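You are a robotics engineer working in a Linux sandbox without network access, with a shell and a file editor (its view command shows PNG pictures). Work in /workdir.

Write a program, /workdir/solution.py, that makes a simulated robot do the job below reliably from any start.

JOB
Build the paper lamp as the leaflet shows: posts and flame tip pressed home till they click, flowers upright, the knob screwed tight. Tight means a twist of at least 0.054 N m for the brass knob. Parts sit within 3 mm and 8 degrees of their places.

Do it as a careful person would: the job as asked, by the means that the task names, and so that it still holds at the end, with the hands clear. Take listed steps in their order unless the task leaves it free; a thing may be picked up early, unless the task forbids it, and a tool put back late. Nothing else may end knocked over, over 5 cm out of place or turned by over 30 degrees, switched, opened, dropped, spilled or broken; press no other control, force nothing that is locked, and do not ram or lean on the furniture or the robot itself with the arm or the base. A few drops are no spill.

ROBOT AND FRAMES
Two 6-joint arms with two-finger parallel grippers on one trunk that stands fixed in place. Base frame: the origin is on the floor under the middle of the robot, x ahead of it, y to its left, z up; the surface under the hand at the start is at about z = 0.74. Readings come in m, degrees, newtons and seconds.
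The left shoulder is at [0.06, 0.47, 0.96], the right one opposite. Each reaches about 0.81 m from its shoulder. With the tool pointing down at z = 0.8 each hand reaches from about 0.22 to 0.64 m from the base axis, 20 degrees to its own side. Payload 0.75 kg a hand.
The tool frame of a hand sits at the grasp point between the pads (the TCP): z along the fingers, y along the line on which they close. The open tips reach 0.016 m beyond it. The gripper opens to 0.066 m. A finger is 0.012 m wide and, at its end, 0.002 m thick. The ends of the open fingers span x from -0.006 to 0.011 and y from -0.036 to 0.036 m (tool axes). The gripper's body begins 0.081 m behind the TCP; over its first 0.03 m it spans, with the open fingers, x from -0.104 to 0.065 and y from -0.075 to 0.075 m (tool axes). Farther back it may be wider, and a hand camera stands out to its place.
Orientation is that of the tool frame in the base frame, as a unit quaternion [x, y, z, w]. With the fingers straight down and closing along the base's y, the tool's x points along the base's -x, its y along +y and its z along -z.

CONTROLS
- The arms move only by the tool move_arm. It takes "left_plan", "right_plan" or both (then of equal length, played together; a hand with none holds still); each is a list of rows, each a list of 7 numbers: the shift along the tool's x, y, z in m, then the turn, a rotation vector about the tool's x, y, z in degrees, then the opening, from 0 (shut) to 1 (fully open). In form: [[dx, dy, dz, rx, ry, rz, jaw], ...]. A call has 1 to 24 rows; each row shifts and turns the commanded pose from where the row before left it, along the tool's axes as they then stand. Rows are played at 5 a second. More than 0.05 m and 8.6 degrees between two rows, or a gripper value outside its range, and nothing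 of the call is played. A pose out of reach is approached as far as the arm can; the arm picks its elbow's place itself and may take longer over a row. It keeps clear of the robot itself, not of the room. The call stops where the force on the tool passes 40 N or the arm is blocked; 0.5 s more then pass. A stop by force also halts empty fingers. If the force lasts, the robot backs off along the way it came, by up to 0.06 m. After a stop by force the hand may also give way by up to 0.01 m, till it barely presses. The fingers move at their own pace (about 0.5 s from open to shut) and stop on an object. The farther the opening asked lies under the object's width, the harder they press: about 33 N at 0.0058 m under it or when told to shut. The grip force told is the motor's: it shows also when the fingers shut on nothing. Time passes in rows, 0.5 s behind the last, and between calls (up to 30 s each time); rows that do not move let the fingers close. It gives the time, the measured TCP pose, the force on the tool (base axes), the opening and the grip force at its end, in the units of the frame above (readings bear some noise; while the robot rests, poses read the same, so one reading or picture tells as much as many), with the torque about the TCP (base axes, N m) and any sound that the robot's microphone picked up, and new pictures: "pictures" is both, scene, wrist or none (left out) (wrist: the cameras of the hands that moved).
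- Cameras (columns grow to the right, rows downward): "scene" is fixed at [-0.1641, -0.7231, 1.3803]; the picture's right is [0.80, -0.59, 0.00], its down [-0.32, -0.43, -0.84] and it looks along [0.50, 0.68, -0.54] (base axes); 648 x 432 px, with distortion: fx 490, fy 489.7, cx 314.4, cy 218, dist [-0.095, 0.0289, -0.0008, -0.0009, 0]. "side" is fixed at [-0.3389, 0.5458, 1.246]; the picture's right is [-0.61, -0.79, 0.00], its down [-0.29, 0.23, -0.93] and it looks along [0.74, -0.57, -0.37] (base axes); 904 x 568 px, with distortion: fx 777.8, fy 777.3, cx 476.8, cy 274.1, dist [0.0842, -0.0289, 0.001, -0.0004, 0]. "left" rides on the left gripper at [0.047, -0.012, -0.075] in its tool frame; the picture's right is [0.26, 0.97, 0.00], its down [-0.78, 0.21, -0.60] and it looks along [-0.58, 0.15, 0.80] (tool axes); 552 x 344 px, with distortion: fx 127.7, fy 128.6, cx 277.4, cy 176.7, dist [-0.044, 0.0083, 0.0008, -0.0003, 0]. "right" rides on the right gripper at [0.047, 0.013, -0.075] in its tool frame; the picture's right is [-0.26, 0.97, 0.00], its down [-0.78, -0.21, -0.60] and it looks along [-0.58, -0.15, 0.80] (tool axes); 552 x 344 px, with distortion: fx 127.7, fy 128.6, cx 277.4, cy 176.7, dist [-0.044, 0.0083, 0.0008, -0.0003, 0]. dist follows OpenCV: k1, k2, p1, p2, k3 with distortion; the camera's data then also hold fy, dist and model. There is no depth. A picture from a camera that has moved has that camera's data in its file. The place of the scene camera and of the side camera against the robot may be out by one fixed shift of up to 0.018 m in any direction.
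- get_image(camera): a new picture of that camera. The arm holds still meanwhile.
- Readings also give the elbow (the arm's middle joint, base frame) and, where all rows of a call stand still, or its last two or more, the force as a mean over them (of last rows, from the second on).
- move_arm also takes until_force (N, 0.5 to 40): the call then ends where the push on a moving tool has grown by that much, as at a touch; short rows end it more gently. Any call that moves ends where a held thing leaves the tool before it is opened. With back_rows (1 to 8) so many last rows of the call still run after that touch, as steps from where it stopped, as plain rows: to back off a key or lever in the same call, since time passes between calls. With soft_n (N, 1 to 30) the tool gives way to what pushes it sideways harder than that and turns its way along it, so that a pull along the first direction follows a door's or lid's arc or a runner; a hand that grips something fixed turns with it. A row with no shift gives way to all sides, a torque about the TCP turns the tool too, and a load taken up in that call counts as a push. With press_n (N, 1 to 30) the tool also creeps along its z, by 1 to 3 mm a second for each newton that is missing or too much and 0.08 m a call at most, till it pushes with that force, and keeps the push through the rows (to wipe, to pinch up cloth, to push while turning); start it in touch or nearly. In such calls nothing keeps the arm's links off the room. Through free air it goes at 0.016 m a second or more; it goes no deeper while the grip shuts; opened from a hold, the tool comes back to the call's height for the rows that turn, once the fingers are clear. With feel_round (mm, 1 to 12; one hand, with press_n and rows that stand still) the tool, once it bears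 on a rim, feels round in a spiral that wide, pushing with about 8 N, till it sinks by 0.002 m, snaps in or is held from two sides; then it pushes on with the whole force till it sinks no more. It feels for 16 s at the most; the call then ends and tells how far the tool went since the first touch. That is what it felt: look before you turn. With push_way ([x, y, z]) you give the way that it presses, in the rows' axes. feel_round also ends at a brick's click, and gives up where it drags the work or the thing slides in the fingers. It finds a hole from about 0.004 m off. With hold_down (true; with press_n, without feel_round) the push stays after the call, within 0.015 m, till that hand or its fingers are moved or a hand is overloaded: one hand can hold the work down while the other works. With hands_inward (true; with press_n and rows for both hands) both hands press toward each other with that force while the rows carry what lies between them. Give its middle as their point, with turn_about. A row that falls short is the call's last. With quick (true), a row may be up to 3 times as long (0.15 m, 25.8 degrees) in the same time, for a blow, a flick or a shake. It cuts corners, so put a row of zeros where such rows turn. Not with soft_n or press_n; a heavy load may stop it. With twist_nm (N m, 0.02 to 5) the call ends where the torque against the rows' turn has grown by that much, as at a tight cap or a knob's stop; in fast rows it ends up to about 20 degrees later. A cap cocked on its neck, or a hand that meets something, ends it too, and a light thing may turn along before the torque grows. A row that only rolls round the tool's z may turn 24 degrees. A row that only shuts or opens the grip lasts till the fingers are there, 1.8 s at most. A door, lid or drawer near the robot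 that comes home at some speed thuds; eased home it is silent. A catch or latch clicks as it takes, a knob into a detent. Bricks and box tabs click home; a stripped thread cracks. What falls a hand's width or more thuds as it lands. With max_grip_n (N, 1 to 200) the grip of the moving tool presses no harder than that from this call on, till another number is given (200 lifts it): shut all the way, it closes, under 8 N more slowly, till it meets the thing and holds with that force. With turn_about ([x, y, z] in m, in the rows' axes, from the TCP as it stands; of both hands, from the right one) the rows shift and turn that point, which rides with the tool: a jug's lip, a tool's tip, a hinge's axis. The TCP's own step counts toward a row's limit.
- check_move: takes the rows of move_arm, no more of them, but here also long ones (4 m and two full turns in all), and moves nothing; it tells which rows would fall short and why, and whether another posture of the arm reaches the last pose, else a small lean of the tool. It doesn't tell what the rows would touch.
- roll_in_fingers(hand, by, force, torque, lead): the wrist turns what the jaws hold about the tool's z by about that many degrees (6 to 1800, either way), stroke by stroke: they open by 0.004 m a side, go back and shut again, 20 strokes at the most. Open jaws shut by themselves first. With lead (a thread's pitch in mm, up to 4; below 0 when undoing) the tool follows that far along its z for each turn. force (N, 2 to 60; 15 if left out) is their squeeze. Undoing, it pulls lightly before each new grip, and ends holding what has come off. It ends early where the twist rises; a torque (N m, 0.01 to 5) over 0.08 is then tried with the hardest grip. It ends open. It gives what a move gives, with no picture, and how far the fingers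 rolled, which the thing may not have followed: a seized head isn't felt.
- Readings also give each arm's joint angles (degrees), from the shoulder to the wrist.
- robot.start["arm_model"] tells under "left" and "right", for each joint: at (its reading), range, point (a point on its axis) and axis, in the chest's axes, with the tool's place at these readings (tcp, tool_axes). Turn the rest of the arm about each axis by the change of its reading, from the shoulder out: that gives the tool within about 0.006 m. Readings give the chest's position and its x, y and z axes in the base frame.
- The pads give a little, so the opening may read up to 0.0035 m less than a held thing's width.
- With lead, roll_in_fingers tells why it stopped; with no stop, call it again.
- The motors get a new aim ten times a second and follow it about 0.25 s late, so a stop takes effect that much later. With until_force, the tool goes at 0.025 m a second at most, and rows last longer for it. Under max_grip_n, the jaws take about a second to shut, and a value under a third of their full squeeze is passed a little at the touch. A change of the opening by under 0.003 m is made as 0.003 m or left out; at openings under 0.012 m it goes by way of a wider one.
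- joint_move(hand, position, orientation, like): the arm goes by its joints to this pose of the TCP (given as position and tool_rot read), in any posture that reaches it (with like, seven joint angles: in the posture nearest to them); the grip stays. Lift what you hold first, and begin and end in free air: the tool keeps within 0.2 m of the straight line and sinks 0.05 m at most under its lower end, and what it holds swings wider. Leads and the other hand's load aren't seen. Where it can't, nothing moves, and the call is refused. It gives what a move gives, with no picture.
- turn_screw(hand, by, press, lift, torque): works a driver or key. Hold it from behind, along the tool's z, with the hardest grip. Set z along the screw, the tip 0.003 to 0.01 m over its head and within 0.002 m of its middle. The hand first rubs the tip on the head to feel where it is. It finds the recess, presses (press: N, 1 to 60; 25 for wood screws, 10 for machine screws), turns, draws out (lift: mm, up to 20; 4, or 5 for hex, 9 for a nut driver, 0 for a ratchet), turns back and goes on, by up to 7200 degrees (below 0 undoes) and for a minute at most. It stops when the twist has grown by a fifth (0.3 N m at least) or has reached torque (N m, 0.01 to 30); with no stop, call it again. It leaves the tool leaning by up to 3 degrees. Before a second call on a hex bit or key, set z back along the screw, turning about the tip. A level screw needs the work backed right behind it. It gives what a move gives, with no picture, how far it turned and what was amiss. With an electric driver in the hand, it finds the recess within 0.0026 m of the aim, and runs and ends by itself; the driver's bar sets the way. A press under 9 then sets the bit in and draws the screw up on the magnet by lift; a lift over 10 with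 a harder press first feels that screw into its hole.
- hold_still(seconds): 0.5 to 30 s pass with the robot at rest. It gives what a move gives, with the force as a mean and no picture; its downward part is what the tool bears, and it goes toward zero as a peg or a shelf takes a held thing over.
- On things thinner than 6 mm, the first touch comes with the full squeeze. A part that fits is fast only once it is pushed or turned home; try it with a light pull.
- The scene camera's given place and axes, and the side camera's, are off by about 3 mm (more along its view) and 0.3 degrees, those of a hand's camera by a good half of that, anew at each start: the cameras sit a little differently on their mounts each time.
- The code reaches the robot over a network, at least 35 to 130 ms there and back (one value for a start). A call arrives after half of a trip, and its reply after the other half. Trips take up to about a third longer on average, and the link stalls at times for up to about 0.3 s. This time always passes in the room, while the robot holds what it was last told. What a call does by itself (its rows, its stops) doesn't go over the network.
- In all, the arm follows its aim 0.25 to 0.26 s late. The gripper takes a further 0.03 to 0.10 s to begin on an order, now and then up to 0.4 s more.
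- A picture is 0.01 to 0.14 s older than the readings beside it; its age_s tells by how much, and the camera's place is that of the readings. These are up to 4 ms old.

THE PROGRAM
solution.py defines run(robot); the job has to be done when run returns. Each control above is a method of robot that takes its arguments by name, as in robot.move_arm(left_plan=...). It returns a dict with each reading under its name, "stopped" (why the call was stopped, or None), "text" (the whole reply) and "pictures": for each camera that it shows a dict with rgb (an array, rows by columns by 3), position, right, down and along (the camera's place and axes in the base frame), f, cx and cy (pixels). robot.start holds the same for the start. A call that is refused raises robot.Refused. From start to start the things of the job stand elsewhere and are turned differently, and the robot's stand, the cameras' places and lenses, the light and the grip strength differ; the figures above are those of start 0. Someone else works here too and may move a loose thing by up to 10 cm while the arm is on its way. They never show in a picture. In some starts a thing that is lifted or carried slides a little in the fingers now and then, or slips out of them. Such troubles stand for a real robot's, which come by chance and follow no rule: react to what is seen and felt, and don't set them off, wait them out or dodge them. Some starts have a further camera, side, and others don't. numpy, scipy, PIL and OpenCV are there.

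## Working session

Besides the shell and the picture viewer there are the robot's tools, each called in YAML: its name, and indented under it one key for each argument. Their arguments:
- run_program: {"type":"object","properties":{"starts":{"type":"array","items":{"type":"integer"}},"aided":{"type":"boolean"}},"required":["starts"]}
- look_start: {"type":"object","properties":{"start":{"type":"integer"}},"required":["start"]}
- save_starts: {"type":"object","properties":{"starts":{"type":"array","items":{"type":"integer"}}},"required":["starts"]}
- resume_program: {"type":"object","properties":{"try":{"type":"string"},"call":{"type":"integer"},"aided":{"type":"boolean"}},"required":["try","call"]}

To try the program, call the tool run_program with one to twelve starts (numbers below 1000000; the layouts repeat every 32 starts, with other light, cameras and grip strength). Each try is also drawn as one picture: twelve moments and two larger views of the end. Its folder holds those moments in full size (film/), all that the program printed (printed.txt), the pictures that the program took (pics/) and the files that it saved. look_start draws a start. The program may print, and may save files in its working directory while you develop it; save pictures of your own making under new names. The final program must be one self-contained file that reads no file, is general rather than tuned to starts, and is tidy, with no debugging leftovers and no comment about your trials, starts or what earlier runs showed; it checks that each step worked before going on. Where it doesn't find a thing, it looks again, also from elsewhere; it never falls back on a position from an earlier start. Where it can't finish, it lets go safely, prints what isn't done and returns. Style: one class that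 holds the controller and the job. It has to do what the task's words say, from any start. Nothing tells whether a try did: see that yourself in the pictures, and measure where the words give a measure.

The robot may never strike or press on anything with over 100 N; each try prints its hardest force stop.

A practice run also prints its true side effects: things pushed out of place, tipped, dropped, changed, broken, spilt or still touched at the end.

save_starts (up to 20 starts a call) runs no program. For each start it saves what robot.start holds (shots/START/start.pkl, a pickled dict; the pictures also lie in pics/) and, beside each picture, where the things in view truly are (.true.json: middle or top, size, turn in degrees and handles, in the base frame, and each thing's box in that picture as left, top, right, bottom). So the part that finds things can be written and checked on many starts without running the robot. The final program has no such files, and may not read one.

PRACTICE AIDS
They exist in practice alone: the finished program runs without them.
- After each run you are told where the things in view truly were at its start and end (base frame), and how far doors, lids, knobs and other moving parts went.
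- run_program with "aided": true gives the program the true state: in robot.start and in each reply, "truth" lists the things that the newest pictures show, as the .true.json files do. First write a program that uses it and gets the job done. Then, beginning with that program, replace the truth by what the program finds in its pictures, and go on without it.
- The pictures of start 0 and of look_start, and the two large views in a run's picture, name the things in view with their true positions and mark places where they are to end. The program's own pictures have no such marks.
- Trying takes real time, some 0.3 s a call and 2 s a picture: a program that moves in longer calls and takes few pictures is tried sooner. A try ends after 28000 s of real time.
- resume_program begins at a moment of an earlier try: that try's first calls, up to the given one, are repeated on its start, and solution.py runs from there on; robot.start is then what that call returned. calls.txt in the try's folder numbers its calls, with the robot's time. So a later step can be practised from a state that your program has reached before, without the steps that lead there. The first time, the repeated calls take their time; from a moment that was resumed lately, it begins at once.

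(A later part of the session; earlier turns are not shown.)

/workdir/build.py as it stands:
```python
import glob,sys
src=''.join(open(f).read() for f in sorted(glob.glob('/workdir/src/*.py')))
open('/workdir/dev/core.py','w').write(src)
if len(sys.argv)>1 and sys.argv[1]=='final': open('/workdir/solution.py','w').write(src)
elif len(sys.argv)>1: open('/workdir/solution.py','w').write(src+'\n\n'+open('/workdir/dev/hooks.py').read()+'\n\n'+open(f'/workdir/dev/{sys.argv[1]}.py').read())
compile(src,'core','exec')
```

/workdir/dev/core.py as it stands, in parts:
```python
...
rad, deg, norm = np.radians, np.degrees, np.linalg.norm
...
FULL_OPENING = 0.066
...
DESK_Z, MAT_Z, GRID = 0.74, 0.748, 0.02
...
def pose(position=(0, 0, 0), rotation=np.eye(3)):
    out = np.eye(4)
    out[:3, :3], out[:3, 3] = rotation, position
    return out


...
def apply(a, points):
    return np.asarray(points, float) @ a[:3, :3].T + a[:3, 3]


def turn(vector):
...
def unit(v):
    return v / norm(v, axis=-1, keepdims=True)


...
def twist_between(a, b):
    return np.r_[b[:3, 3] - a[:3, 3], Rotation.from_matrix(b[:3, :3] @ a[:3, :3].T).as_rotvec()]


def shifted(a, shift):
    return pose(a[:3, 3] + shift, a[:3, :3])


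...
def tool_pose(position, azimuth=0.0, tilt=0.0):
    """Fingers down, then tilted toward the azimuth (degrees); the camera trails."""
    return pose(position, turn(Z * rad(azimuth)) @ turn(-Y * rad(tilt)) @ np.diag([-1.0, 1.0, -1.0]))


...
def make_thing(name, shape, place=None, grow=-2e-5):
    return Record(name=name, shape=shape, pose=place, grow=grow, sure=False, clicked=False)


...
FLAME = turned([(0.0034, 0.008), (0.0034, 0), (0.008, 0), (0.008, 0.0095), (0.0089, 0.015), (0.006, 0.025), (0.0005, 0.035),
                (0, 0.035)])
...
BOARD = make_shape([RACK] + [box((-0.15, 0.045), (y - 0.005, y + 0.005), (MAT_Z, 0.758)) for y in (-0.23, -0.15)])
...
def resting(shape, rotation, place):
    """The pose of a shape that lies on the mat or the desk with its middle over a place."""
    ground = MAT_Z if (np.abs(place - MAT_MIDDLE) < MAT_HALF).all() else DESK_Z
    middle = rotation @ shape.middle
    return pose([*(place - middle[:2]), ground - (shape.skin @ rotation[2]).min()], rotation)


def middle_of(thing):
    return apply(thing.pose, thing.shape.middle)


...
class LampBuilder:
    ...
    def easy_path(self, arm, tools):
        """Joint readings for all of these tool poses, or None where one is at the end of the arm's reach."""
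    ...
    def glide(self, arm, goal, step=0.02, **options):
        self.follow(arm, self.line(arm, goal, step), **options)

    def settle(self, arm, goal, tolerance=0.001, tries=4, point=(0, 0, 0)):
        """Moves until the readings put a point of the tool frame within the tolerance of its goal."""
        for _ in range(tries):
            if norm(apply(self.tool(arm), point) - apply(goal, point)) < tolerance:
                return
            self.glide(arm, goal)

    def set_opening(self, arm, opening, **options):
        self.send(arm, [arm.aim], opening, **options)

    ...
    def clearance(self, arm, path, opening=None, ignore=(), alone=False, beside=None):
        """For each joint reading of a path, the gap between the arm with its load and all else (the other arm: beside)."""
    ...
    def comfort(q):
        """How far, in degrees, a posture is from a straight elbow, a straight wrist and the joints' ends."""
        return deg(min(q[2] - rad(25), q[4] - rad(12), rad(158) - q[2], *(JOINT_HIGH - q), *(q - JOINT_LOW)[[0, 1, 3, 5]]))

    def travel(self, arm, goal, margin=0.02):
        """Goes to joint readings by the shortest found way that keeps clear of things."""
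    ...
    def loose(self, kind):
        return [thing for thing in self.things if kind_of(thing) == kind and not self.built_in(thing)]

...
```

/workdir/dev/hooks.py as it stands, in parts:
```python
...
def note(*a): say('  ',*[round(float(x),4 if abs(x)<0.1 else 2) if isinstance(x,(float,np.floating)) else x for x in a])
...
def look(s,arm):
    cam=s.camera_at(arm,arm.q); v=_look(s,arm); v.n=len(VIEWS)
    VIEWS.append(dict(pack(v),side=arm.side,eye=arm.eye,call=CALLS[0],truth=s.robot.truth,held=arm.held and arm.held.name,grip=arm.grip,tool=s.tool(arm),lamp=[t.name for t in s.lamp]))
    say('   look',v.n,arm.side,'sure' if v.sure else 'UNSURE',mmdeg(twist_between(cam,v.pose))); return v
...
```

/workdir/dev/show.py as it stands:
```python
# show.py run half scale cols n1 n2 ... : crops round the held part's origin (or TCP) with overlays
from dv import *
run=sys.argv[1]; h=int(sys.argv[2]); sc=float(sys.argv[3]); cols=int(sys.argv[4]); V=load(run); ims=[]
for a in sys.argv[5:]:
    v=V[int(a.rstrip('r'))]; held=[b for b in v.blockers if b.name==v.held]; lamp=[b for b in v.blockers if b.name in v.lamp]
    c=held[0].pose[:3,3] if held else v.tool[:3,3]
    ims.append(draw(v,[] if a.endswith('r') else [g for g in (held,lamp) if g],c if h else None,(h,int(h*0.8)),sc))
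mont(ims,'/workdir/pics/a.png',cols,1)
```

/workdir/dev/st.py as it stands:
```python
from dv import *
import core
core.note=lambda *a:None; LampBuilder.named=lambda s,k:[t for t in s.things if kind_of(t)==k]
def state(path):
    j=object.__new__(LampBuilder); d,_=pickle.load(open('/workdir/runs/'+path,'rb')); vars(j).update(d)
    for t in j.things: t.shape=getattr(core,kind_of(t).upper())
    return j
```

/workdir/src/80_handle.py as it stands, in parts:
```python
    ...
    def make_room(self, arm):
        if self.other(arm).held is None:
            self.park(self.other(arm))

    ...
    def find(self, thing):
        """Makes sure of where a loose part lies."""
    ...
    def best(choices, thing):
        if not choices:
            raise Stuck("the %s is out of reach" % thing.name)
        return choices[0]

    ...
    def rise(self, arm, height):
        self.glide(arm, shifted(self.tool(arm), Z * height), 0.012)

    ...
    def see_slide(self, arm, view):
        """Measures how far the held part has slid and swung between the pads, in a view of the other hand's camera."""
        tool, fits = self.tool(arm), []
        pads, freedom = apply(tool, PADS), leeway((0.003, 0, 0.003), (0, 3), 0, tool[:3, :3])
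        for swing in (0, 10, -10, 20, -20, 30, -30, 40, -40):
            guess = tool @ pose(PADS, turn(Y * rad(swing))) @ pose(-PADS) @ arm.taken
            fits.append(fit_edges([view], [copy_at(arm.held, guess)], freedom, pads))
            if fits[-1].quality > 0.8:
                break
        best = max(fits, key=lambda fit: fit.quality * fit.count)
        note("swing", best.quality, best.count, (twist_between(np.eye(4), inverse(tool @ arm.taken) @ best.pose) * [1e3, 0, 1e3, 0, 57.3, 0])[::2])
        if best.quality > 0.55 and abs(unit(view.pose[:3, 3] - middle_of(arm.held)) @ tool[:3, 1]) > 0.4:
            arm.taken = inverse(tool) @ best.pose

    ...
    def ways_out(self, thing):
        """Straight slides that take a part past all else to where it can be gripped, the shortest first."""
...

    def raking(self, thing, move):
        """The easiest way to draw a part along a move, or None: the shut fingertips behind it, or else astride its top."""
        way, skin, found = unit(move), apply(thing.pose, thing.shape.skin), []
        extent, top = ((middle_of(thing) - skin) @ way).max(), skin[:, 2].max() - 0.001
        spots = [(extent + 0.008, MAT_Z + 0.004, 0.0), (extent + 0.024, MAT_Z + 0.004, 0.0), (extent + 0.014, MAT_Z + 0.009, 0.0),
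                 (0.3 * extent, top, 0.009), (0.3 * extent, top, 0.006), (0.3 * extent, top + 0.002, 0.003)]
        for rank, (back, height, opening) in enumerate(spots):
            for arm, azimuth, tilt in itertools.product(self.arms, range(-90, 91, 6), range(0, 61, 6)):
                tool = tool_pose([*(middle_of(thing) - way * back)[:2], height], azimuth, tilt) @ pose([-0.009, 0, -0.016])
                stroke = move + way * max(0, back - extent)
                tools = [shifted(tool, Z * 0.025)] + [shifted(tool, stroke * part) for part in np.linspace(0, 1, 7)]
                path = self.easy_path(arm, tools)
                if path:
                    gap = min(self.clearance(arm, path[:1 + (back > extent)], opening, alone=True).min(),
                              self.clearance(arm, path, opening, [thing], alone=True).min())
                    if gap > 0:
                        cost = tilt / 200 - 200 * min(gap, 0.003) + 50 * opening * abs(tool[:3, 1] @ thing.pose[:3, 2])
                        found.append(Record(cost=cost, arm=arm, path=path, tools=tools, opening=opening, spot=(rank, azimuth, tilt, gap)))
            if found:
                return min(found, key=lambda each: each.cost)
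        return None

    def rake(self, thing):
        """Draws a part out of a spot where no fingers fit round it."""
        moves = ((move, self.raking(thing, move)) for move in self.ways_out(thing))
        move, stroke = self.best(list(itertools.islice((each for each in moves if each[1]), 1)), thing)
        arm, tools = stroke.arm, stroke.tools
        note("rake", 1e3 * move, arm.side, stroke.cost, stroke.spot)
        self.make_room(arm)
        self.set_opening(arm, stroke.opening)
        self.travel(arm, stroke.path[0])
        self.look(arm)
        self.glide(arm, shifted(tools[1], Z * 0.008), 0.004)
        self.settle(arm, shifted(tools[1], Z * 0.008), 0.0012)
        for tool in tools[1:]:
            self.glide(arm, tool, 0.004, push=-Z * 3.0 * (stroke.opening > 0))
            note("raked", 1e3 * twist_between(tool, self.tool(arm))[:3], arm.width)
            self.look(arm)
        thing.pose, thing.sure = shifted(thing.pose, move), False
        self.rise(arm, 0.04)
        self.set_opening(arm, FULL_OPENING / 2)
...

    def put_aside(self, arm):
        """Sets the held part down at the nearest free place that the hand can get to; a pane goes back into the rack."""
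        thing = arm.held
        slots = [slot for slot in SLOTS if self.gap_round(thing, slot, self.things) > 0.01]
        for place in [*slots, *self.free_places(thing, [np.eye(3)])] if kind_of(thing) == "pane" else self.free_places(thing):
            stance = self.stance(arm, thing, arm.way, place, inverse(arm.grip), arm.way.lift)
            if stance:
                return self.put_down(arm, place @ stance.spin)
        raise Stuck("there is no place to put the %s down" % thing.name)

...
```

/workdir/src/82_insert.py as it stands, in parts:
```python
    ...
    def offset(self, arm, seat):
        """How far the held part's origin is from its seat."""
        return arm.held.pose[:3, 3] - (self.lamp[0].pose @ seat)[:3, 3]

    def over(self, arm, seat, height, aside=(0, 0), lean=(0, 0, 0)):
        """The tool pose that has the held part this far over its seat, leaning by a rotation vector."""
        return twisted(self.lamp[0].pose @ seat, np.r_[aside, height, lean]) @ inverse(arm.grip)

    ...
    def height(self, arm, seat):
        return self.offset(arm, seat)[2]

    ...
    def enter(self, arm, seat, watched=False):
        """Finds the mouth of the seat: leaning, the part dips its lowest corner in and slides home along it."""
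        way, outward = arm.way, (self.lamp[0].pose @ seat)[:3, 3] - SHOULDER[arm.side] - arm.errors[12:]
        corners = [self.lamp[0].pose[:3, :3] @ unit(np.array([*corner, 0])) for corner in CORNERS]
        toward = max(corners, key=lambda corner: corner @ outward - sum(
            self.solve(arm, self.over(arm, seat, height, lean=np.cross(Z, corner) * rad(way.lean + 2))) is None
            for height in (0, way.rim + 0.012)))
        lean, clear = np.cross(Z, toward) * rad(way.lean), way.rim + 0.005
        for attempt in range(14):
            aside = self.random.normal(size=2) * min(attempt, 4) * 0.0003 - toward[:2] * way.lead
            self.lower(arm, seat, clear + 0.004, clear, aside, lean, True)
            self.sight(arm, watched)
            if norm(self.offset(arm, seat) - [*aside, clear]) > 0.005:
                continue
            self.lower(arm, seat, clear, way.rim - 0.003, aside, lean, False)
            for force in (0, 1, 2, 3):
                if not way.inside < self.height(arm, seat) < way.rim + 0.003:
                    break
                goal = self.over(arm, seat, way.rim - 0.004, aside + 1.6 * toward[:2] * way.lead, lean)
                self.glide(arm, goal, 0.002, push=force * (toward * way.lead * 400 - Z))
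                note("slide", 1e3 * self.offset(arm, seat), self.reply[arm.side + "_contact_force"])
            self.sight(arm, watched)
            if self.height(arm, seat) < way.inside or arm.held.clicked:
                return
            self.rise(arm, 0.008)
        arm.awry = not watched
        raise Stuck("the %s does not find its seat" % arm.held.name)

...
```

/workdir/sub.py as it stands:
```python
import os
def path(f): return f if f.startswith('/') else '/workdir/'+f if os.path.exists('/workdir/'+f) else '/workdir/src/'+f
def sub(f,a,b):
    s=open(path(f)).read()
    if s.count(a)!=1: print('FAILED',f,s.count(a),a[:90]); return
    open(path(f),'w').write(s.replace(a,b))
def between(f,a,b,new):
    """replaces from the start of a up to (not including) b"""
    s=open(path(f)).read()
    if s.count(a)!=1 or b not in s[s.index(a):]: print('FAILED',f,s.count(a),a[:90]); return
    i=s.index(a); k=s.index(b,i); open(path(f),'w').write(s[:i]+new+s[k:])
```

```bash
cd /workdir && for r in 033_start33 032_start8 032_start14; do echo $r; awk '/SAVED 06/{f=1} /SAVED 07/{f=0} f' runs/$r/log.txt | grep "lower\|slide\|swing\|TROUBLE\| in \[" | cut -c9- | sed 's/  */ /g; s/\] \[.*//; s/#[0-9]*\] //' | awk '{printf "%s; ", $0} /swing/{printf "\n"}' | head -14; done
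```

```text
033_start33
swing 0.81 420 [ 0.75 -0.36 0.20]; 
lower [ 0.66 -0.21 -0.97; swing 0.83 433 [-0.16 -0.30 -0.02]; 
lower [ 0.75 0.89 1.17; slide [ 0.22 0.05 9.55; swing 0.91 463 [-0.78 0.03 0.58]; 
lower [ 0.01 -0.89 -0.80; swing 0.79 412 [ 0.09 -0.66 0.09]; 
lower [ 0.74 0.80 1.87; slide [ 0.98 0.28 10.24; slide [ 1.26 0.54 10.17; slide [ 1.83 1.20 10.00; slide [ 1.91 1.15 9.81; swing 0.9 349 [-2.58 -0.12 1.87]; 
lower [ 1.03 0.27 -0.20; swing 0.81 427 [ 0.97 -0.49 -0.57]; 
lower [ 0.57 0.58 1.72; slide [-0.16 -0.07 10.93; slide [ 1.22 0.90 10.93; slide [ 1.78 1.08 10.80; slide [ 1.94 1.30 10.58; swing 0.9 464 [-2.40 -0.31 1.86]; 
lower [-0.89 -0.37 -0.48; swing 0.78 421 [-0.21 0.30 0.04]; 
lower [ 1.52 0.47 1.88; slide [ 0.43 0.27 11.91; slide [ 0.82 0.43 11.83; slide [ 1.93 1.14 11.43; slide [ 2.75 1.42 11.35; swing 0.91 467 [-2.89 -0.51 2.37]; 
lower [ 0.24 0.11 -0.44; swing 0.77 405 [ 0.76 0.16 -0.65]; 
lower [ 1.35 1.36 1.72; slide [ 1.50 0.80 11.43; slide [ 1.75 0.72 11.21; slide [ 2.10 0.58 11.59; slide [ 2.47 0.87 11.39; swing 0.92 479 [-2.30 -0.21 1.77]; 
lower [-1.53 0.26 -0.77; swing 0.82 434 [ 0.44 0.47 -0.39]; 
lower [ 0.07 1.86 0.56; slide [ 0.73 0.28 10.13; slide [ 1.15 0.61 10.02; slide [ 2.26 1.06 9.77; swing 0.9 351 [-2.58 -0.24 2.05]; 
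lower [ 1.10 -0.29 -0.13; swing 0.91 484 [-0.18 -0.11 -0.08]; 
032_start8
swing 0.88 467 [-0.11 0.66 0.50]; 
lower [-0.02 -0.14 -0.88; swing 0.8 411 [-0.08 -0.49 0.05]; 
lower [ 0.89 0.02 2.47; slide [-0.37 -0.26 11.09; slide [ 0.00 0.04 10.69; slide [ 1.12 0.44 9.29; swing 0.88 279 [-1.31 1.16 0.94]; 
lower [-1.07 -1.70 -1.92; swing 0.84 437 [ 0.85 -0.26 -0.62]; 
lower [ 0.34 0.19 3.70; slide [ 0.59 0.10 12.13; slide [ 1.22 0.68 11.90; slide [ 2.39 1.54 11.87; slide [ 2.07 1.10 10.71; swing 0.86 324 [-2.25 -0.37 1.83]; 
lower [-0.10 -1.98 0.25; swing 0.92 485 [ 0.92 -0.74 -0.72]; 
lower [ 1.50 1.01 1.79; slide [-0.01 -0.48 10.51; slide [ 0.79 0.23 9.96; swing 0.87 335 [-0.88 0.19 0.64]; 
lower [-0.34 -1.27 0.75; swing 0.84 443 [ 0.46 -0.19 -0.48]; 
lower [-0.73 -1.79 3.85; slide [ 1.47 0.21 12.20; slide [ 1.86 0.23 12.18; slide [ 2.01 0.30 12.17; slide [ 2.25 0.39 12.07; swing 0.85 280 [-2.06 0.00 2.00]; 
lower [ 0.23 -0.36 -0.11; swing 0.86 450 [-0.31 -0.13 0.17]; 
lower [ 0.65 0.20 2.48; slide [ 1.90 0.87 11.77; slide [ 2.53 0.98 11.78; slide [ 2.79 1.33 11.30; slide [ 2.89 1.33 11.30; swing 0.84 276 [-2.70 -0.38 2.14]; 
lower [-0.26 -0.83 -1.00; swing 0.84 447 [ 0.54 -0.36 -0.38]; 
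lower [ 1.16 1.37 1.88; slide [ 0.63 0.77 11.45; slide [ 0.73 0.75 11.56; slide [ 1.30 1.05 11.46; slide [ 1.05 0.86 10.96; swing 0.9 466 [-0.85 0.46 0.84]; 
lower [-0.41 -0.84 0.61; swing 0.86 460 [-0.21 -0.39 -0.11]; 
032_start14
swing 0.87 451 [-0.85 0.45 0.42]; 
lower [ 0.38 -2.32 -2.54; swing 0.9 294 [ 0.34 -0.06 -0.08]; 
lower [-0.71 0.74 4.09; slide [-0.36 1.02 14.07; slide [ 2.77 1.76 13.89; slide [ 4.00 1.04 12.60; slide [ 4.88 0.70 12.32; swing 0.79 371 [-7.49 1.21 5.63]; 
lower [-0.03 -0.12 0.50; swing 0.91 298 [-0.11 -0.86 0.24]; 
lower [ 1.36 1.07 3.99; slide [ 2.19 0.47 14.21; slide [ 4.38 0.89 14.01; slide [ 6.25 0.71 13.99; slide [ 6.50 0.68 13.97; swing 0.62 292 [-13.86 -0.03 8.23]; 
lower [ 0.44 2.23 1.62; swing 0.94 489 [ 6.58 1.32 -3.11]; 
lower [ 0.27 0.99 2.01; swing 0.91 303 [-0.37 0.10 0.13]; 
lower [ 0.91 0.77 4.13; slide [ 2.00 -0.91 12.45; slide [ 2.86 -0.76 12.05; slide [ 2.96 -0.76 12.05; slide [ 4.54 -0.47 11.53; swing 0.67 319 [-13.47 0.83 8.95]; 
TROUBLE the post 4 has swung round in the fingers; swing 0.8 426 [ 6.79 1.09 -3.44]; 
lower [ 1.11 -0.10 1.28; swing 0.95 357 [ 0.08 0.02 -0.24]; 
lower [ 0.47 0.71 2.43; slide [ 0.29 0.47 11.62; slide [ 0.99 0.86 11.12; slide [ 1.37 1.18 11.00; slide [ 1.89 1.33 10.69; swing 0.96 412 [-3.15 -0.71 2.50]; 
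lower [-0.06 -0.37 0.91; swing 0.94 356 [ 0.34 0.91 -0.45]; 
lower [-0.32 0.57 1.90; slide [ 0.15 0.42 10.83; slide [ 0.76 0.63 10.76; slide [ 1.13 1.08 10.55; slide [ 1.22 1.15 10.55; swing 0.93 295 [-2.12 -0.72 1.79]; 
lower [ 0.14 -0.26 0.01; swing 0.93 350 [ 0.29 0.71 -0.41]; 
```

```bash
cd /workdir && cat > /tmp/p.py <<'EOF'
from sub import *
sub('82_insert.py','''                note("slide", 1e3 * self.offset(arm, seat), self.reply[arm.side + "_contact_force"])
''','''                note("slide", 1e3 * self.offset(arm, seat), self.reply[arm.side + "_contact_force"])
            if way.lean and self.height(arm, seat) < way.rim - 0.0005:
                self.glide(arm, self.over(arm, seat, way.inside - 0.0035), 0.002, push=-Z * 2.0)
                note("righted", 1e3 * self.offset(arm, seat), self.reply[arm.side + "_contact_force"])
''')
sub('82_insert.py','''"""Finds the mouth of the seat: leaning, the part dips its lowest corner in and slides home along it."""''','''"""Finds the mouth of the seat: leaning, the part dips its lowest corner in, slides home and is righted."""''')
sub('80_handle.py','best.quality > 0.55 and abs','best.quality > 0.62 and abs')
EOF
PYTHONPATH=/workdir python3 /tmp/p.py && cat dev/full.py && grep -h "swing" runs/03[123]*/log.txt | awk '{for(i=1;i<=NF;i++) if($i=="swing") printf "%.1f\n", int($(i+1)*20)/20*10}' | sort -n | uniq -c; cd dev && python3 show.py 033_start9 60 4 4 21r 22r 23r 24r 25r 26r 27r 28r; grep -n "rake" ../runs/033_start9/log.txt | head -20
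```

```text
@guarded
def run(j):
    try:
        if not globals().get('RESUME'): j.build()
        else:
            steps=[(k,s) for k,ss in SEATS.items() for s in ss]
            for n in range(len(j.lamp)-1,len(steps)):
                k,s=steps[n]
                if n==2: j.persist(j.prepare_site)
                j.persist(j.install,j.next_part(k,s),s); checkpoint(j,k)
        say('ALL DONE')
    except Stuck as e: say('GAVE UP',e,traceback.format_exc()[-600:]); print('GAVE UP',e)
    j.finish()
      2 4.0
      3 4.5
     14 5.0
     14 5.5
     18 6.0
     27 6.5
     70 7.0
     74 7.5
     92 8.0
    126 8.5
    170 9.0
    243 9.5
     13 10.0
46:[  99.9 #77]    rake [-120.00    0.00    0.00] left -0.18 (3, 12, 48, np.float64(0.003476295199714774))
48:[ 121.2 #89]    raked [ 0.02 -1.02 -0.69] 0.0089
50:[ 123.3 #91]    raked [-3.07  0.17 -6.71] 0.0085
52:[ 125.2 #93]    raked [-2.50  0.52 -5.89] 0.0085
54:[ 127.1 #95]    raked [-2.92 -0.45 -7.15] 0.0085
56:[ 129.0 #97]    raked [-2.06 -0.82 -7.42] 0.0085
58:[ 131.0 #99]    raked [-1.74  0.74 -6.70] 0.0085
60:[ 132.9 #101]    raked [-0.51 -0.76 -5.12] 0.0085
72:[ 164.3 #124]    rake [-120.00    0.00    0.00] left -0.23 (3, 12, 48, np.float64(0.003996008356039533))
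74:[ 184.0 #133]    raked [-1.38  0.30 -1.42] 0.0092
76:[ 185.9 #135]    raked [-2.17  1.25 -4.90] 0.0092
78:[ 187.8 #137]    raked [-1.95  0.92 -5.52] 0.0092
80:[ 189.8 #139]    raked [-0.59  0.94 -4.99] 0.0092
82:[ 192.1 #142]    raked [-2.01  2.10 -4.91] 0.0092
84:[ 194.0 #144]    raked [-1.94  1.32 -4.76] 0.0092
86:[ 195.9 #146]    raked [-1.39  0.61 -4.13] 0.0092
98:[ 229.1 #170]    rake [-120.00    0.00    0.00] left -0.17 (3, 12, 48, np.float64(0.0038691634127679606))
100:[ 245.0 #176]    raked [ 0.72 -0.44  0.26] 0.0089
102:[ 247.3 #179]    raked [-1.12 -2.05 -4.56] 0.0085
104:[ 249.2 #181]    raked [-2.55  0.32 -6.16] 0.0085
```

View /workdir/pics/a.png

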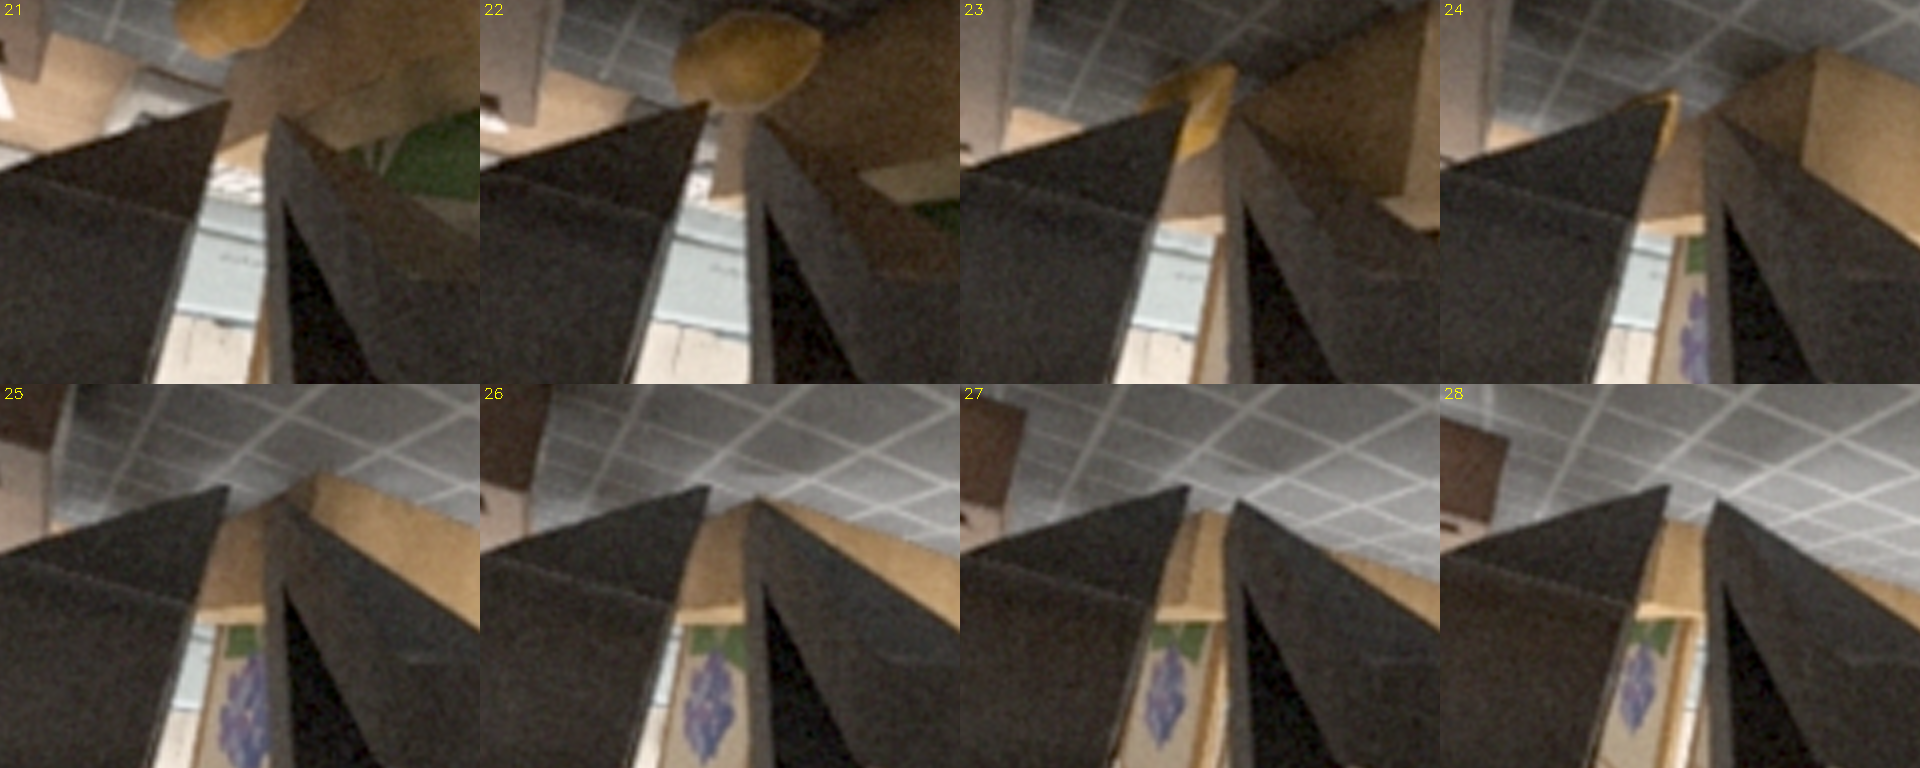

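```bash
cd /workdir && cat dev/t_ch2.py; sed -n 1,94p src/60_arm.py; sed -n '/def clearance/,$p' src/60_arm.py; grep -n "def tool_pose" -A8 src/20_geom.py; grep -n "def hand_points" -A22 src/*.py
```

```text
from st import *
b=state('032_start9/state_02.pkl'); f=b.loose('flame')[0]; arm=b.left
for (x,y,az) in ((16,101,172),(13,84,200),(11,102,340)):
    f.pose=resting(FLAME,turn(Z*rad(az))@turn(Y*rad(86)),np.array([x,y])*1e-3)
    way=-X; ext=((middle_of(f)-apply(f.pose,FLAME.skin))@way).max()
    for back,h in ((0.006,0.012),(0.012,0.009),(0.012,0.005)):
        out=[];t=time.time()
        for aside in (0,0.004):
          p=np.append((middle_of(f)-way*(ext+back)+np.cross(Z,way)*aside)[:2],MAT_Z+h)
          for a,tl,roll in itertools.product(range(-30,61,10),range(10,71,10),range(-90,91,30)):
            tool=tool_pose(p,a,tl)@pose((0,0,0),turn(Z*rad(roll)))@pose([-0.009 if roll==0 else -0.0045,0,-0.016])
            path=b.easy_path(arm,[tool,shifted(tool,Z*0.025),shifted(tool,way*0.03),shifted(tool,way*0.06)])
            if path:
                g=min(b.clearance(arm,path[:2],0.0,alone=True).min(),b.clearance(arm,path,0.0,[f],alone=True).min())
                out.append((round(g*1e3,1),aside*1e3,a,tl,roll))
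        print((x,y,az),back,h,[tuple(map(float,o)) for o in sorted(out)[::-1][:4]],'%.0fs'%(time.time()-t))


class Stuck(Exception):
    """A step cannot be done from here."""


class Unreachable(Stuck):
    """The robot would not play a move; nothing of it was sent."""


class LampBuilder:
    """The controller of both arms and the job. All poses are in the board's frame."""

    def __init__(self, robot):
        self.robot, self.reply, self.random = robot, robot.start, np.random.default_rng(0)
        self.left, self.right = self.arms = [self.make_arm(side) for side in ("left", "right")]
        self.take_readings(robot.start)
        for arm in self.arms:
            self.lose_command(arm)
        self.board, self.things, self.lamp, self.twists = make_thing("board", BOARD, np.eye(4)), [], [], []

    def other(self, arm):
        return self.left if arm is self.right else self.right

    # Calibration: from the motors' readings to the true poses of the camera and the fingers.

    def make_arm(self, side):
        start = self.robot.start
        read = pose(start[side + "_position"], Rotation.from_quat(start[side + "_tool_rot"]).as_matrix())
        mount = inverse(read) @ make_view(start["pictures"][side]).pose
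        spread = np.r_[rad([1.5, 1, 1, 3, 2, 1]), [0.003] * 3, rad([0.5] * 3), 0.03, 0.03, 0.005]
        return Record(side=side, mount=mount, eye=mount.copy(), errors=np.zeros(15), covariance=np.diag(spread ** 2),
                      anchor=None, grey=np.full(3, 128.0), masks={}, jaw=1.0, held=None, grip=None,
                      way=HANDLING["candle"])

    @staticmethod
    def model_camera(arm, q):
        tool = chain(arm.side, q + arm.errors[:6])[0]
        return shifted(tool @ pose(arm.errors[6:9], turn(arm.errors[9:12])) @ arm.mount, arm.errors[12:])

    def model_slope(self, arm, q):
        """How the camera moves with each error: joint offsets, the tool's offset, the robot's place."""
        tool, camera = chain(arm.side, q + arm.errors[:6])[0], self.model_camera(arm, q)
        axes, lever = tool[:3, :3], camera[:3, 3] - arm.errors[12:] - tool[:3, 3]
        slope = np.zeros((6, 15))
        slope[:, :6] = jacobian(arm.side, q + arm.errors[:6], tool[:3, 3] + lever)
        slope[:3, 6:9], slope[:3, 9:12], slope[3:, 9:12] = axes, np.cross(axes.T, lever).T, axes
        slope[:3, 12:] = np.eye(3)
        return slope

    def camera_at(self, arm, q):
        """The model's camera pose, corrected by the last sighting as far as that was near."""
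        camera = self.model_camera(arm, q)
        if arm.anchor is None:
            return camera
        return twisted(camera, arm.anchor[1] * np.exp(-(norm(q - arm.anchor[0]) / 0.5) ** 2))

    def tool(self, arm, q=None):
        return self.camera_at(arm, arm.q if q is None else q) @ inverse(arm.eye)

    def solve(self, arm, tool):
        """The joint readings at which the fingers truly have this pose, or None."""
        ideal = tool @ arm.eye @ inverse(pose(arm.errors[6:9], turn(arm.errors[9:12])) @ arm.mount)
        ideal = shifted(ideal, -arm.errors[12:])
        for _ in range(2):
            q = joints_for(arm.side, ideal)
            if q is None:
                return None
            q = q - arm.errors[:6]
            if not ((q > JOINT_LOW) & (q < JOINT_HIGH)).all():
                return None
            if arm.anchor is None or norm(q - arm.anchor[0]) > 1:
                break
            ideal = twisted(ideal, twist_between(self.tool(arm, q), tool))
        return q

    def learn(self, arm, fit):
        """Adds a true camera pose to the arm's calibration."""
        q, noise = arm.q.copy(), np.linalg.inv(fit.information + np.eye(6))
        slope, miss = self.model_slope(arm, q), twist_between(self.model_camera(arm, q), fit.pose)
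        gain = arm.covariance @ slope.T @ np.linalg.inv(slope @ arm.covariance @ slope.T + MODEL_SCATTER + noise)
        arm.errors = arm.errors + gain @ miss
        arm.covariance = arm.covariance - gain @ slope @ arm.covariance + np.eye(15) * 4e-9
        miss = twist_between(self.model_camera(arm, q), fit.pose)
        arm.anchor = (q, MODEL_SCATTER @ np.linalg.solve(MODEL_SCATTER + noise, miss))

    def listen(self, reply):
        """Puts a click in a reply down to the part in the hand."""
        if any(line.startswith("heard") and ("snap" in line or "click" in line) for line in reply["text"].splitlines()):
            for arm in self.arms:
                if arm.held is not None and self.gap_round(arm.held, arm.held.pose, self.lamp) < 0.005:
                    arm.held.clicked = True
        return reply

    def clearance(self, arm, path, opening=None, ignore=(), alone=False, beside=None):
        """For each joint reading of a path, the gap between the arm with its load and all else (the other arm: beside)."""
        opening = max(arm.width, arm.jaw * FULL_OPENING) if opening is None else opening
        loaded = not any(arm.held is skipped for skipped in ignore)
        balls = np.array([self.spheres(arm, q, opening, loaded) for q in path])
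        own = balls[..., :3] - arm.errors[12:]
        upper = np.array([chain(arm.side, q)[2][2] for q in path])[:, None] - SHOULDER[arm.side]
        along = np.clip(((own - SHOULDER[arm.side]) * upper).sum(-1) / UPPER_ARM ** 2, 0, 1)
        gaps = norm(own - SHOULDER[arm.side] - along[..., None] * upper, axis=-1) - 0.06
        gaps[:, -7:] = 1
        gaps = np.minimum.reduce([gaps, distance(ROOM, balls[..., :3]), distance(TRUNK, own),
                                  distance(PEDESTAL, own - SHOULDER[arm.side])])
        for thing in (self.board, *self.things):
            if thing.pose is not None and not any(thing is skipped for skipped in (arm.held, *ignore)):
                gaps = np.minimum(gaps, distance(thing.shape, apply(inverse(thing.pose), balls[..., :3])))
        if not alone:
            other = self.other(arm)
            theirs = self.spheres(other, other.q if beside is None else beside, other.width)
            apart = cdist(balls[..., :3].reshape(-1, 3), theirs[:, :3]) - theirs[:, 3]
            gaps = np.minimum(gaps, apart.min(1).reshape(gaps.shape))
        return (gaps - balls[..., 3]).min(1)

    @staticmethod
    def comfort(q):
        """How far, in degrees, a posture is from a straight elbow, a straight wrist and the joints' ends."""
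        return deg(min(q[2] - rad(25), q[4] - rad(12), rad(158) - q[2], *(JOINT_HIGH - q), *(q - JOINT_LOW)[[0, 1, 3, 5]]))

    def travel(self, arm, goal, margin=0.02):
        """Goes to joint readings by the shortest found way that keeps clear of things."""
        ends = np.array([self.tool(arm, q)[:3, 3] for q in (arm.q, goal)])
        end_gaps = self.clearance(arm, [arm.q, goal])

        def passable(begin, end):
            path = np.linspace(begin, end, int(np.abs(end - begin) @ [0.6, 0.6, 0.5, 0.2, 0.25, 0.15] / 0.025) + 2)
            away = cdist([self.tool(arm, q)[:3, 3] for q in path], ends)
            need = np.minimum(margin, (np.minimum(0.7 * end_gaps, end_gaps - 0.002) + 0.15 * away).min(1))
            return all((self.clearance(arm, path[k::3]) > need[k::3]).all() for k in range(min(3, len(path))))

        def routes():
            """Ways through postures that are tried out from both ends, mostly backward and upward."""
            if passable(arm.q, goal):
                yield [arm.q, goal]
            trees = [[[arm.q]], [[goal]]]
            for attempt in range(400):
                mine, theirs = trees[attempt % 2], trees[1 - attempt % 2]
                route = mine[self.random.integers(len(mine)) if self.random.random() < attempt / 60 else 0]
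                back, up = self.random.uniform(0.2, 1, 2) * [0.06, 0.15] * min(1.3, 0.4 + attempt / 15)
                via = self.solve(arm, shifted(self.tool(arm, route[-1]) @ pose(-Z * back), Z * up))
                if via is None or self.comfort(via) < 3 or (attempt > 10 and self.random.random() < 0.5):
                    via = route[-1] + (theirs[0][0] - route[-1]) * self.random.uniform(0, attempt / 400, 6)
                    via += self.random.normal(size=6) * min(attempt, 40) * 0.005 - np.array([0, 3, 1.5, 0, 0, 0]) * up
                if self.comfort(via) > 3 and passable(route[-1], via):
                    mine.append([*route, via])
                    for rest in sorted(theirs, key=lambda each: norm(each[-1] - via))[:3]:
                        if passable(via, rest[-1]):
                            yield (mine[-1] + rest[::-1])[::1 - 2 * (attempt % 2)]

        for stops in itertools.islice(routes(), 12):
            ease = goal + (stops[-2] - goal) * min(0.5, rad(2) / max(np.abs(stops[-2] - goal).max(), 1e-9))
            with contextlib.suppress(Unreachable):
                return self.follow(arm, [*stops[1:-1], ease, goal])
        raise Stuck("there is no free way for the %s arm" % arm.side)

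    def park(self, arm):
        q = joints_for(arm.side, tool_pose([0.24, -0.42 * MIRROR[arm.side], 1.06]))
        if np.abs(q - arm.q).max() > rad(5):
            self.travel(arm, q)
53:def tool_pose(position, azimuth=0.0, tilt=0.0):
54-    """Fingers down, then tilted toward the azimuth (degrees); the camera trails."""
55-    return pose(position, turn(Z * rad(azimuth)) @ turn(-Y * rad(tilt)) @ np.diag([-1.0, 1.0, -1.0]))
56-
57-
58-def chain(side, q):
59-    """The tool's pose, the joints' axes and a point on each axis."""
60-    s, shoulder = MIRROR[side], SHOULDER[side]
61-    waist = turn(Z * s * q[0])
```

```bash
cd /workdir && sed -n '/def spheres/,/def clearance/p' src/60_arm.py; sed -n '/^def hand_balls/,/^def /p;/^def hand_spheres/,/^def /p' src/*.py; grep -n "flame" runs/033_start9/log.txt | head -12;  grep -n "flame" runs/033_start41/log.txt | head -6; cd dev; cat > t_ch3.py <<'EOF'
from st import *
b=state('033_start9/state_02.pkl'); b.board=make_thing('board',BOARD,np.eye(4)); f=b.loose('flame')[0]
print(f.pose, middle_of(f), b.left.errors[12:], b.lamp[0].pose[:3,3])
for t in b.things: print(t.name, 1e3*middle_of(t))
EOF
python3 t_ch3.py
```

```text
    def spheres(self, arm, q, opening, loaded=True):
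        tool, origins = self.tool(arm, q), chain(arm.side, q + arm.errors[:6])[2] + arm.errors[12:]
        local = hand_spheres(round(opening, 3))
        if loaded and arm.held is not None:
            points = arm.held.shape.skin
            local = np.vstack([local, np.c_[apply(arm.grip, points), np.zeros(len(points))]])
        forearm = np.c_[np.linspace(origins[2], origins[3], 7), np.full(7, 0.04)]
        return np.vstack([np.c_[apply(tool, local[:, :3]), local[:, 3]], forearm])

    def clearance(self, arm, path, opening=None, ignore=(), alone=False, beside=None):
def hand_spheres(opening):
    """Rows of centre and radius that fill the hand, in its tool frame, with a margin that grows toward the wrist."""
    along = np.linspace(0, 1, 13)[:, None] ** 1.7
    finger = np.vstack([np.array([tip, 1.2, 14.8, 1.4]) * (1 - along) + np.array([root, 15.5, -55, 10.5]) * along
                        for tip, root in ((0.6, -13), (8.1, 21))] + [(-8, 16, -72, 13), (8, 16, -72, 13)])
    finger[:, 1] += 500 * opening
    body = [np.linspace((x, -64, -90, 14), (x, 64, -90, 14), 9) for x in (-9, 13)]
    body += [[(54, y, -82, 17), (40, y, -98, 14), (-88, y, -118, 24), (-60, y, -118, 24)] for y in (-10, 10)]
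    body.append(np.linspace((0, 0, -122, 34), (0, 0, -200, 38), 4))
    balls = 1e-3 * np.vstack([finger, finger * [1, -1, 1, 1], *body])
    balls[:, 3] += 0.04 * (0.015 - balls[:, 2])
    return balls


# A view is a picture with its lens and the camera's pose.

def make_view(picture):
13:[  40.1 #34]    found flame 0.64 0.52 [  14.72  106.35  757.10]
45:[  99.9 #77]    confirm flame 0.86 0.68 [ 1.31 -2.34 -2.28]
64:[ 144.1 #110]    confirm flame 0.0 0.0 [ 0.02  0.02 -0.01]
68:[ 153.6 #118]    sighting flame 0.99 0.66 [  11.92  101.33  755.95]
71:[ 164.3 #124]    confirm flame 0.78 0.57 [-0.18 -0.95  4.34]
90:[ 207.8 #155]    confirm flame 0.0 0.0 [-0.01  0.08  0.05]
94:[ 218.5 #164]    sighting flame 0.99 0.66 [  16.16  100.66  756.02]
97:[ 229.1 #170]    confirm flame 0.94 0.69 [-0.10 -0.28  0.76]
116:[ 268.0 #198]    confirm flame 0.0 0.0 [ 0.02  0.01 -0.00]
120:[ 279.6 #206]    sighting flame 0.99 0.69 [  15.79   96.72  756.54]
123:[ 288.0 #211]    confirm flame 0.95 0.7 [-0.21 -1.10  0.99]
124:[ 288.0 #211]    TROUBLE the flame is out of reach
13:[  44.3 #34]    found flame 0.69 0.54 [  21.60  103.14  764.43]
45:[ 105.0 #74]    confirm flame 0.82 0.72 [12.51 -2.78  8.74]
64:[ 145.2 #102]    confirm flame 0.0 0.0 [ 0.01  0.03 -0.02]
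68:[ 154.2 #110]    sighting flame 0.97 0.66 [  11.00  106.23  756.21]
71:[ 162.3 #116]    confirm flame 0.86 0.63 [-0.08 -0.47  2.90]
90:[ 199.1 #146]    confirm flame 0.0 0.0 [-0.14 -0.00  0.05]
[[ 0.03 -0.39 -0.92  0.03]
 [-0.01 -0.92  0.39  0.10]
 [-1.00 -0.00 -0.03  0.76]
 [ 0.00  0.00  0.00  1.00]] [ 0.01  0.11  0.76] [-0.58 -0.06 -0.00] [ 0.00  0.00  0.75]
base [   0.62    0.19  761.90]
pane 1 [  15.00  135.00  815.00]
post 1 [-125.00 -189.20  766.00]
pane 2 [  15.00  183.00  815.00]
post 2 [ -77.00 -189.20  766.00]
pane 3 [  15.00  231.00  815.00]
post 3 [ -29.00 -189.20  766.00]
pane 4 [  15.00  279.00  815.00]
post 4 [  19.00 -189.20  766.00]
lid [ -89.83 -397.50  758.54]
candle [   0.68    0.21  794.20]
flame [  14.72  106.35  757.10]
knob [-166.30  171.53  750.55]
```

```bash
cd /workdir/dev && cat > t_ch4.py <<'EOF'
from st import *
b=state('033_start9/state_02.pkl'); b.board=make_thing('board',BOARD,np.eye(4)); f=b.loose('flame')[0]; arm=b.left
rng=np.random.default_rng(0)
for (x,y,az) in ((16,103,157),(14,100,100)):
    f.pose=resting(FLAME,turn(Z*rad(az))@turn(Y*rad(95)),np.array([x,y])*1e-3)
    way=-X; skin=apply(f.pose,FLAME.skin); ext=((middle_of(f)-skin)@way).max(); print('ext',ext,skin.min(0),skin.max(0))
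    for op in (0,0.066):
        out=[];t=time.time()
        for _ in range(9000):
            back,h,aside=rng.uniform(0.0,0.025),rng.uniform(0.004,0.011),rng.uniform(-0.004,0.006)
            a,tl,roll=rng.uniform(-40,70),rng.uniform(10,75),rng.uniform(-90,90)
            p=np.append((middle_of(f)-way*(ext+back)+np.cross(Z,way)*aside)[:2],MAT_Z+h)
            tool=tool_pose(p,a,tl)@pose((0,0,0),turn(Z*rad(roll)))@pose([-0.0045,-op/2,-0.016])
            path=b.easy_path(arm,[tool,shifted(tool,Z*0.02),shifted(tool,way*0.03),shifted(tool,way*0.06)])
            if path:
                g=b.clearance(arm,path,op,[f],alone=True).min()
                if g>-0.003:
                    g2=b.clearance(arm,path[:2],op,alone=True).min()
                    out.append((min(g,g2)*1e3,g*1e3,back*1e3,h*1e3,aside*1e3,a,tl,roll,b.comfort(path[0])))
        print((x,y,az),op,len(out),'%.0fs'%(time.time()-t)); print(np.array(sorted(out)[::-1][:6]))
EOF
python3 t_ch4.py
```

```text
ext 0.019173384983012402 [-0.00  0.09  0.75] [ 0.04  0.11  0.77]
(16, 103, 157) 0 5 13s
[[ -3.11  -1.59   8.42  10.72   5.93   3.98  53.43 -85.01   6.32]
 [ -4.45  -2.70   6.93   8.94   1.45   8.41  52.67 -87.59   6.98]
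 [ -4.53  -1.44  10.37   6.17   5.64  23.97  38.77 -18.99   2.35]
 [ -5.49   0.16   6.34   9.96   0.27  27.23  38.83 -13.94   2.61]
 [ -6.74   4.35   3.92   7.82   4.35  26.39  40.15 -12.47   2.77]]
(16, 103, 157) 0.066 0 12s
[]
ext 0.010905741417786729 [ 0.01  0.08  0.75] [ 0.02  0.12  0.77]
(14, 100, 100) 0 38 17s
[[ -0.28   0.11  14.72  10.38   5.40  24.78  39.16 -23.85   3.32]
 [ -0.91  -0.15  13.18   9.56  -2.02  24.69  41.06  -9.49   4.91]
 [ -2.36   2.32  13.92   9.21   5.75  24.52  42.37 -11.76   3.49]
 [ -2.43  -2.43   7.70  10.77   0.14  20.82  36.50 -14.40   7.51]
 [ -2.52   0.26  15.72   8.59   2.68  19.58  42.64 -15.21   6.55]
 [ -2.70   0.84  12.24  10.70   4.34  18.87  45.62  -6.04   7.44]]
(14, 100, 100) 0.066 5 13s
[[ -4.17  -0.95   0.67  10.00  -2.98  13.23  56.11 -44.65   9.29]
 [ -4.71   1.42   2.71  10.25   0.85  13.45  37.21 -34.58   5.37]
 [ -4.99  -1.10   5.74   7.00  -0.38  10.80  44.17 -35.78   7.93]
 [ -5.44  -2.67   2.06  10.58   0.05  15.33  59.51 -85.60  10.39]
 [ -6.19  -1.37   1.47   5.14   1.27  13.28  47.51 -38.46   7.53]]
```

```bash
cd /workdir && cat > /tmp/p.py <<'EOF'
from sub import *
between('80_handle.py','    def raking(','    def put_aside(','''    def raking(self, thing, move):
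        """The easiest way to draw a part along a move, or None: the shut fingertips behind it, else a fork on its far end."""
        way, found = unit(move), []
        extent = ((middle_of(thing) - apply(thing.pose, thing.shape.skin)) @ way).max()
        spots = [(0.008, 0.004, 0.0), (0.024, 0.004, 0.0), (0.014, 0.009, 0.0)]
        spots += [(beyond, 0.007, 0.006) for beyond in (0.012, 0.007, 0.002, -0.003, -0.008)]
        for beyond, height, opening in spots:
            tips = [*(middle_of(thing) - way * (extent + beyond))[:2], MAT_Z + height]
            for arm, azimuth, tilt in itertools.product(self.arms, range(-90, 91, 6), range(0, 61, 6)):
                tool = tool_pose(tips, azimuth, tilt) @ pose([-0.009, 0, -0.016])
                tools = [shifted(tool, (move + way * max(0, beyond)) * part) for part in np.linspace(0, 1, 13)]
                path = self.easy_path(arm, [shifted(tool, Z * 0.025), *tools[::2]])
                if path:
                    gap = min(self.clearance(arm, path[:1 if opening else 2], opening, alone=True).min(),
                              self.clearance(arm, path, opening, [thing], alone=True).min())
                    if gap > 0:
                        found.append(Record(cost=tilt / 200 - 200 * min(gap, 0.003), arm=arm, start=path[0], tools=tools,
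                                            opening=opening, spot=(beyond, opening, azimuth, tilt, gap)))
            if found:
                return min(found, key=lambda each: each.cost)
        return None

    def rake(self, thing):
        """Draws a part out of a spot where no fingers fit round it; where they bear on it, they do so lightly."""
        moves = ((move, self.raking(thing, move)) for move in self.ways_out(thing))
        move, stroke = self.best(list(itertools.islice((each for each in moves if each[1]), 1)), thing)
        arm, tools = stroke.arm, stroke.tools
        note("rake", 1e3 * move, arm.side, stroke.cost, stroke.spot)
        self.make_room(arm)
        self.set_opening(arm, stroke.opening)
        self.travel(arm, stroke.start)
        self.look(arm)
        self.settle(arm, shifted(tools[0], Z * 0.02), 0.0012)
        for tool in tools[:1] * 5 + tools[1:]:
            self.glide(arm, shifted(tool, Z * max(0, self.tool(arm)[2, 3] - tool[2, 3] - 0.004)), 0.003, free=False)
            note("raked", 1e3 * twist_between(tool, self.tool(arm))[:3], arm.width)
            self.look(arm)
        thing.pose, thing.sure = shifted(thing.pose, move), False
        self.rise(arm, 0.04)
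        self.set_opening(arm, FULL_OPENING / 2)
        self.find(thing)

''')
EOF
PYTHONPATH=/workdir python3 /tmp/p.py && python3 build.py full && cd dev && cat > t_ch5.py <<'EOF'
from st import *
b=state('033_start9/state_02.pkl'); b.board=make_thing('board',BOARD,np.eye(4)); f=b.loose('flame')[0]; arm=b.left
for (x,y,az) in ((16,103,157),(14,98,100),(16,104,0),(25,103,180),(5,103,180),(16,90,180)):
    f.pose=resting(FLAME,turn(Z*rad(az))@turn(Y*rad(95)),np.array([x,y])*1e-3); t=time.time()
    for m in b.ways_out(f):
        s=b.raking(f,m)
        if s: print((x,y,az),m*1e3,s.spot,'%.1fs'%(time.time()-t)); break
    else: print((x,y,az),None,'%.1fs'%(time.time()-t))
EOF
python3 t_ch5.py
```

```text
(16, 103, 157) None 9.2s
(14, 98, 100) [-120.00    0.00    0.00] (0.002, 0.006, 24, 42, np.float64(0.0009325095230985417)) 6.7s
(16, 104, 0) [-120.00    0.00    0.00] (-0.008, 0.006, 24, 42, np.float64(0.0004956156672632876)) 9.6s
(25, 103, 180) None 8.5s
(5, 103, 180) [-120.00    0.00    0.00] (0.002, 0.006, 24, 42, np.float64(0.0012749934419383283)) 7.8s
(16, 90, 180) [-120.00    0.00    0.00] (-0.008, 0.006, 18, 42, np.float64(0.00018077404471218)) 8.7s
```

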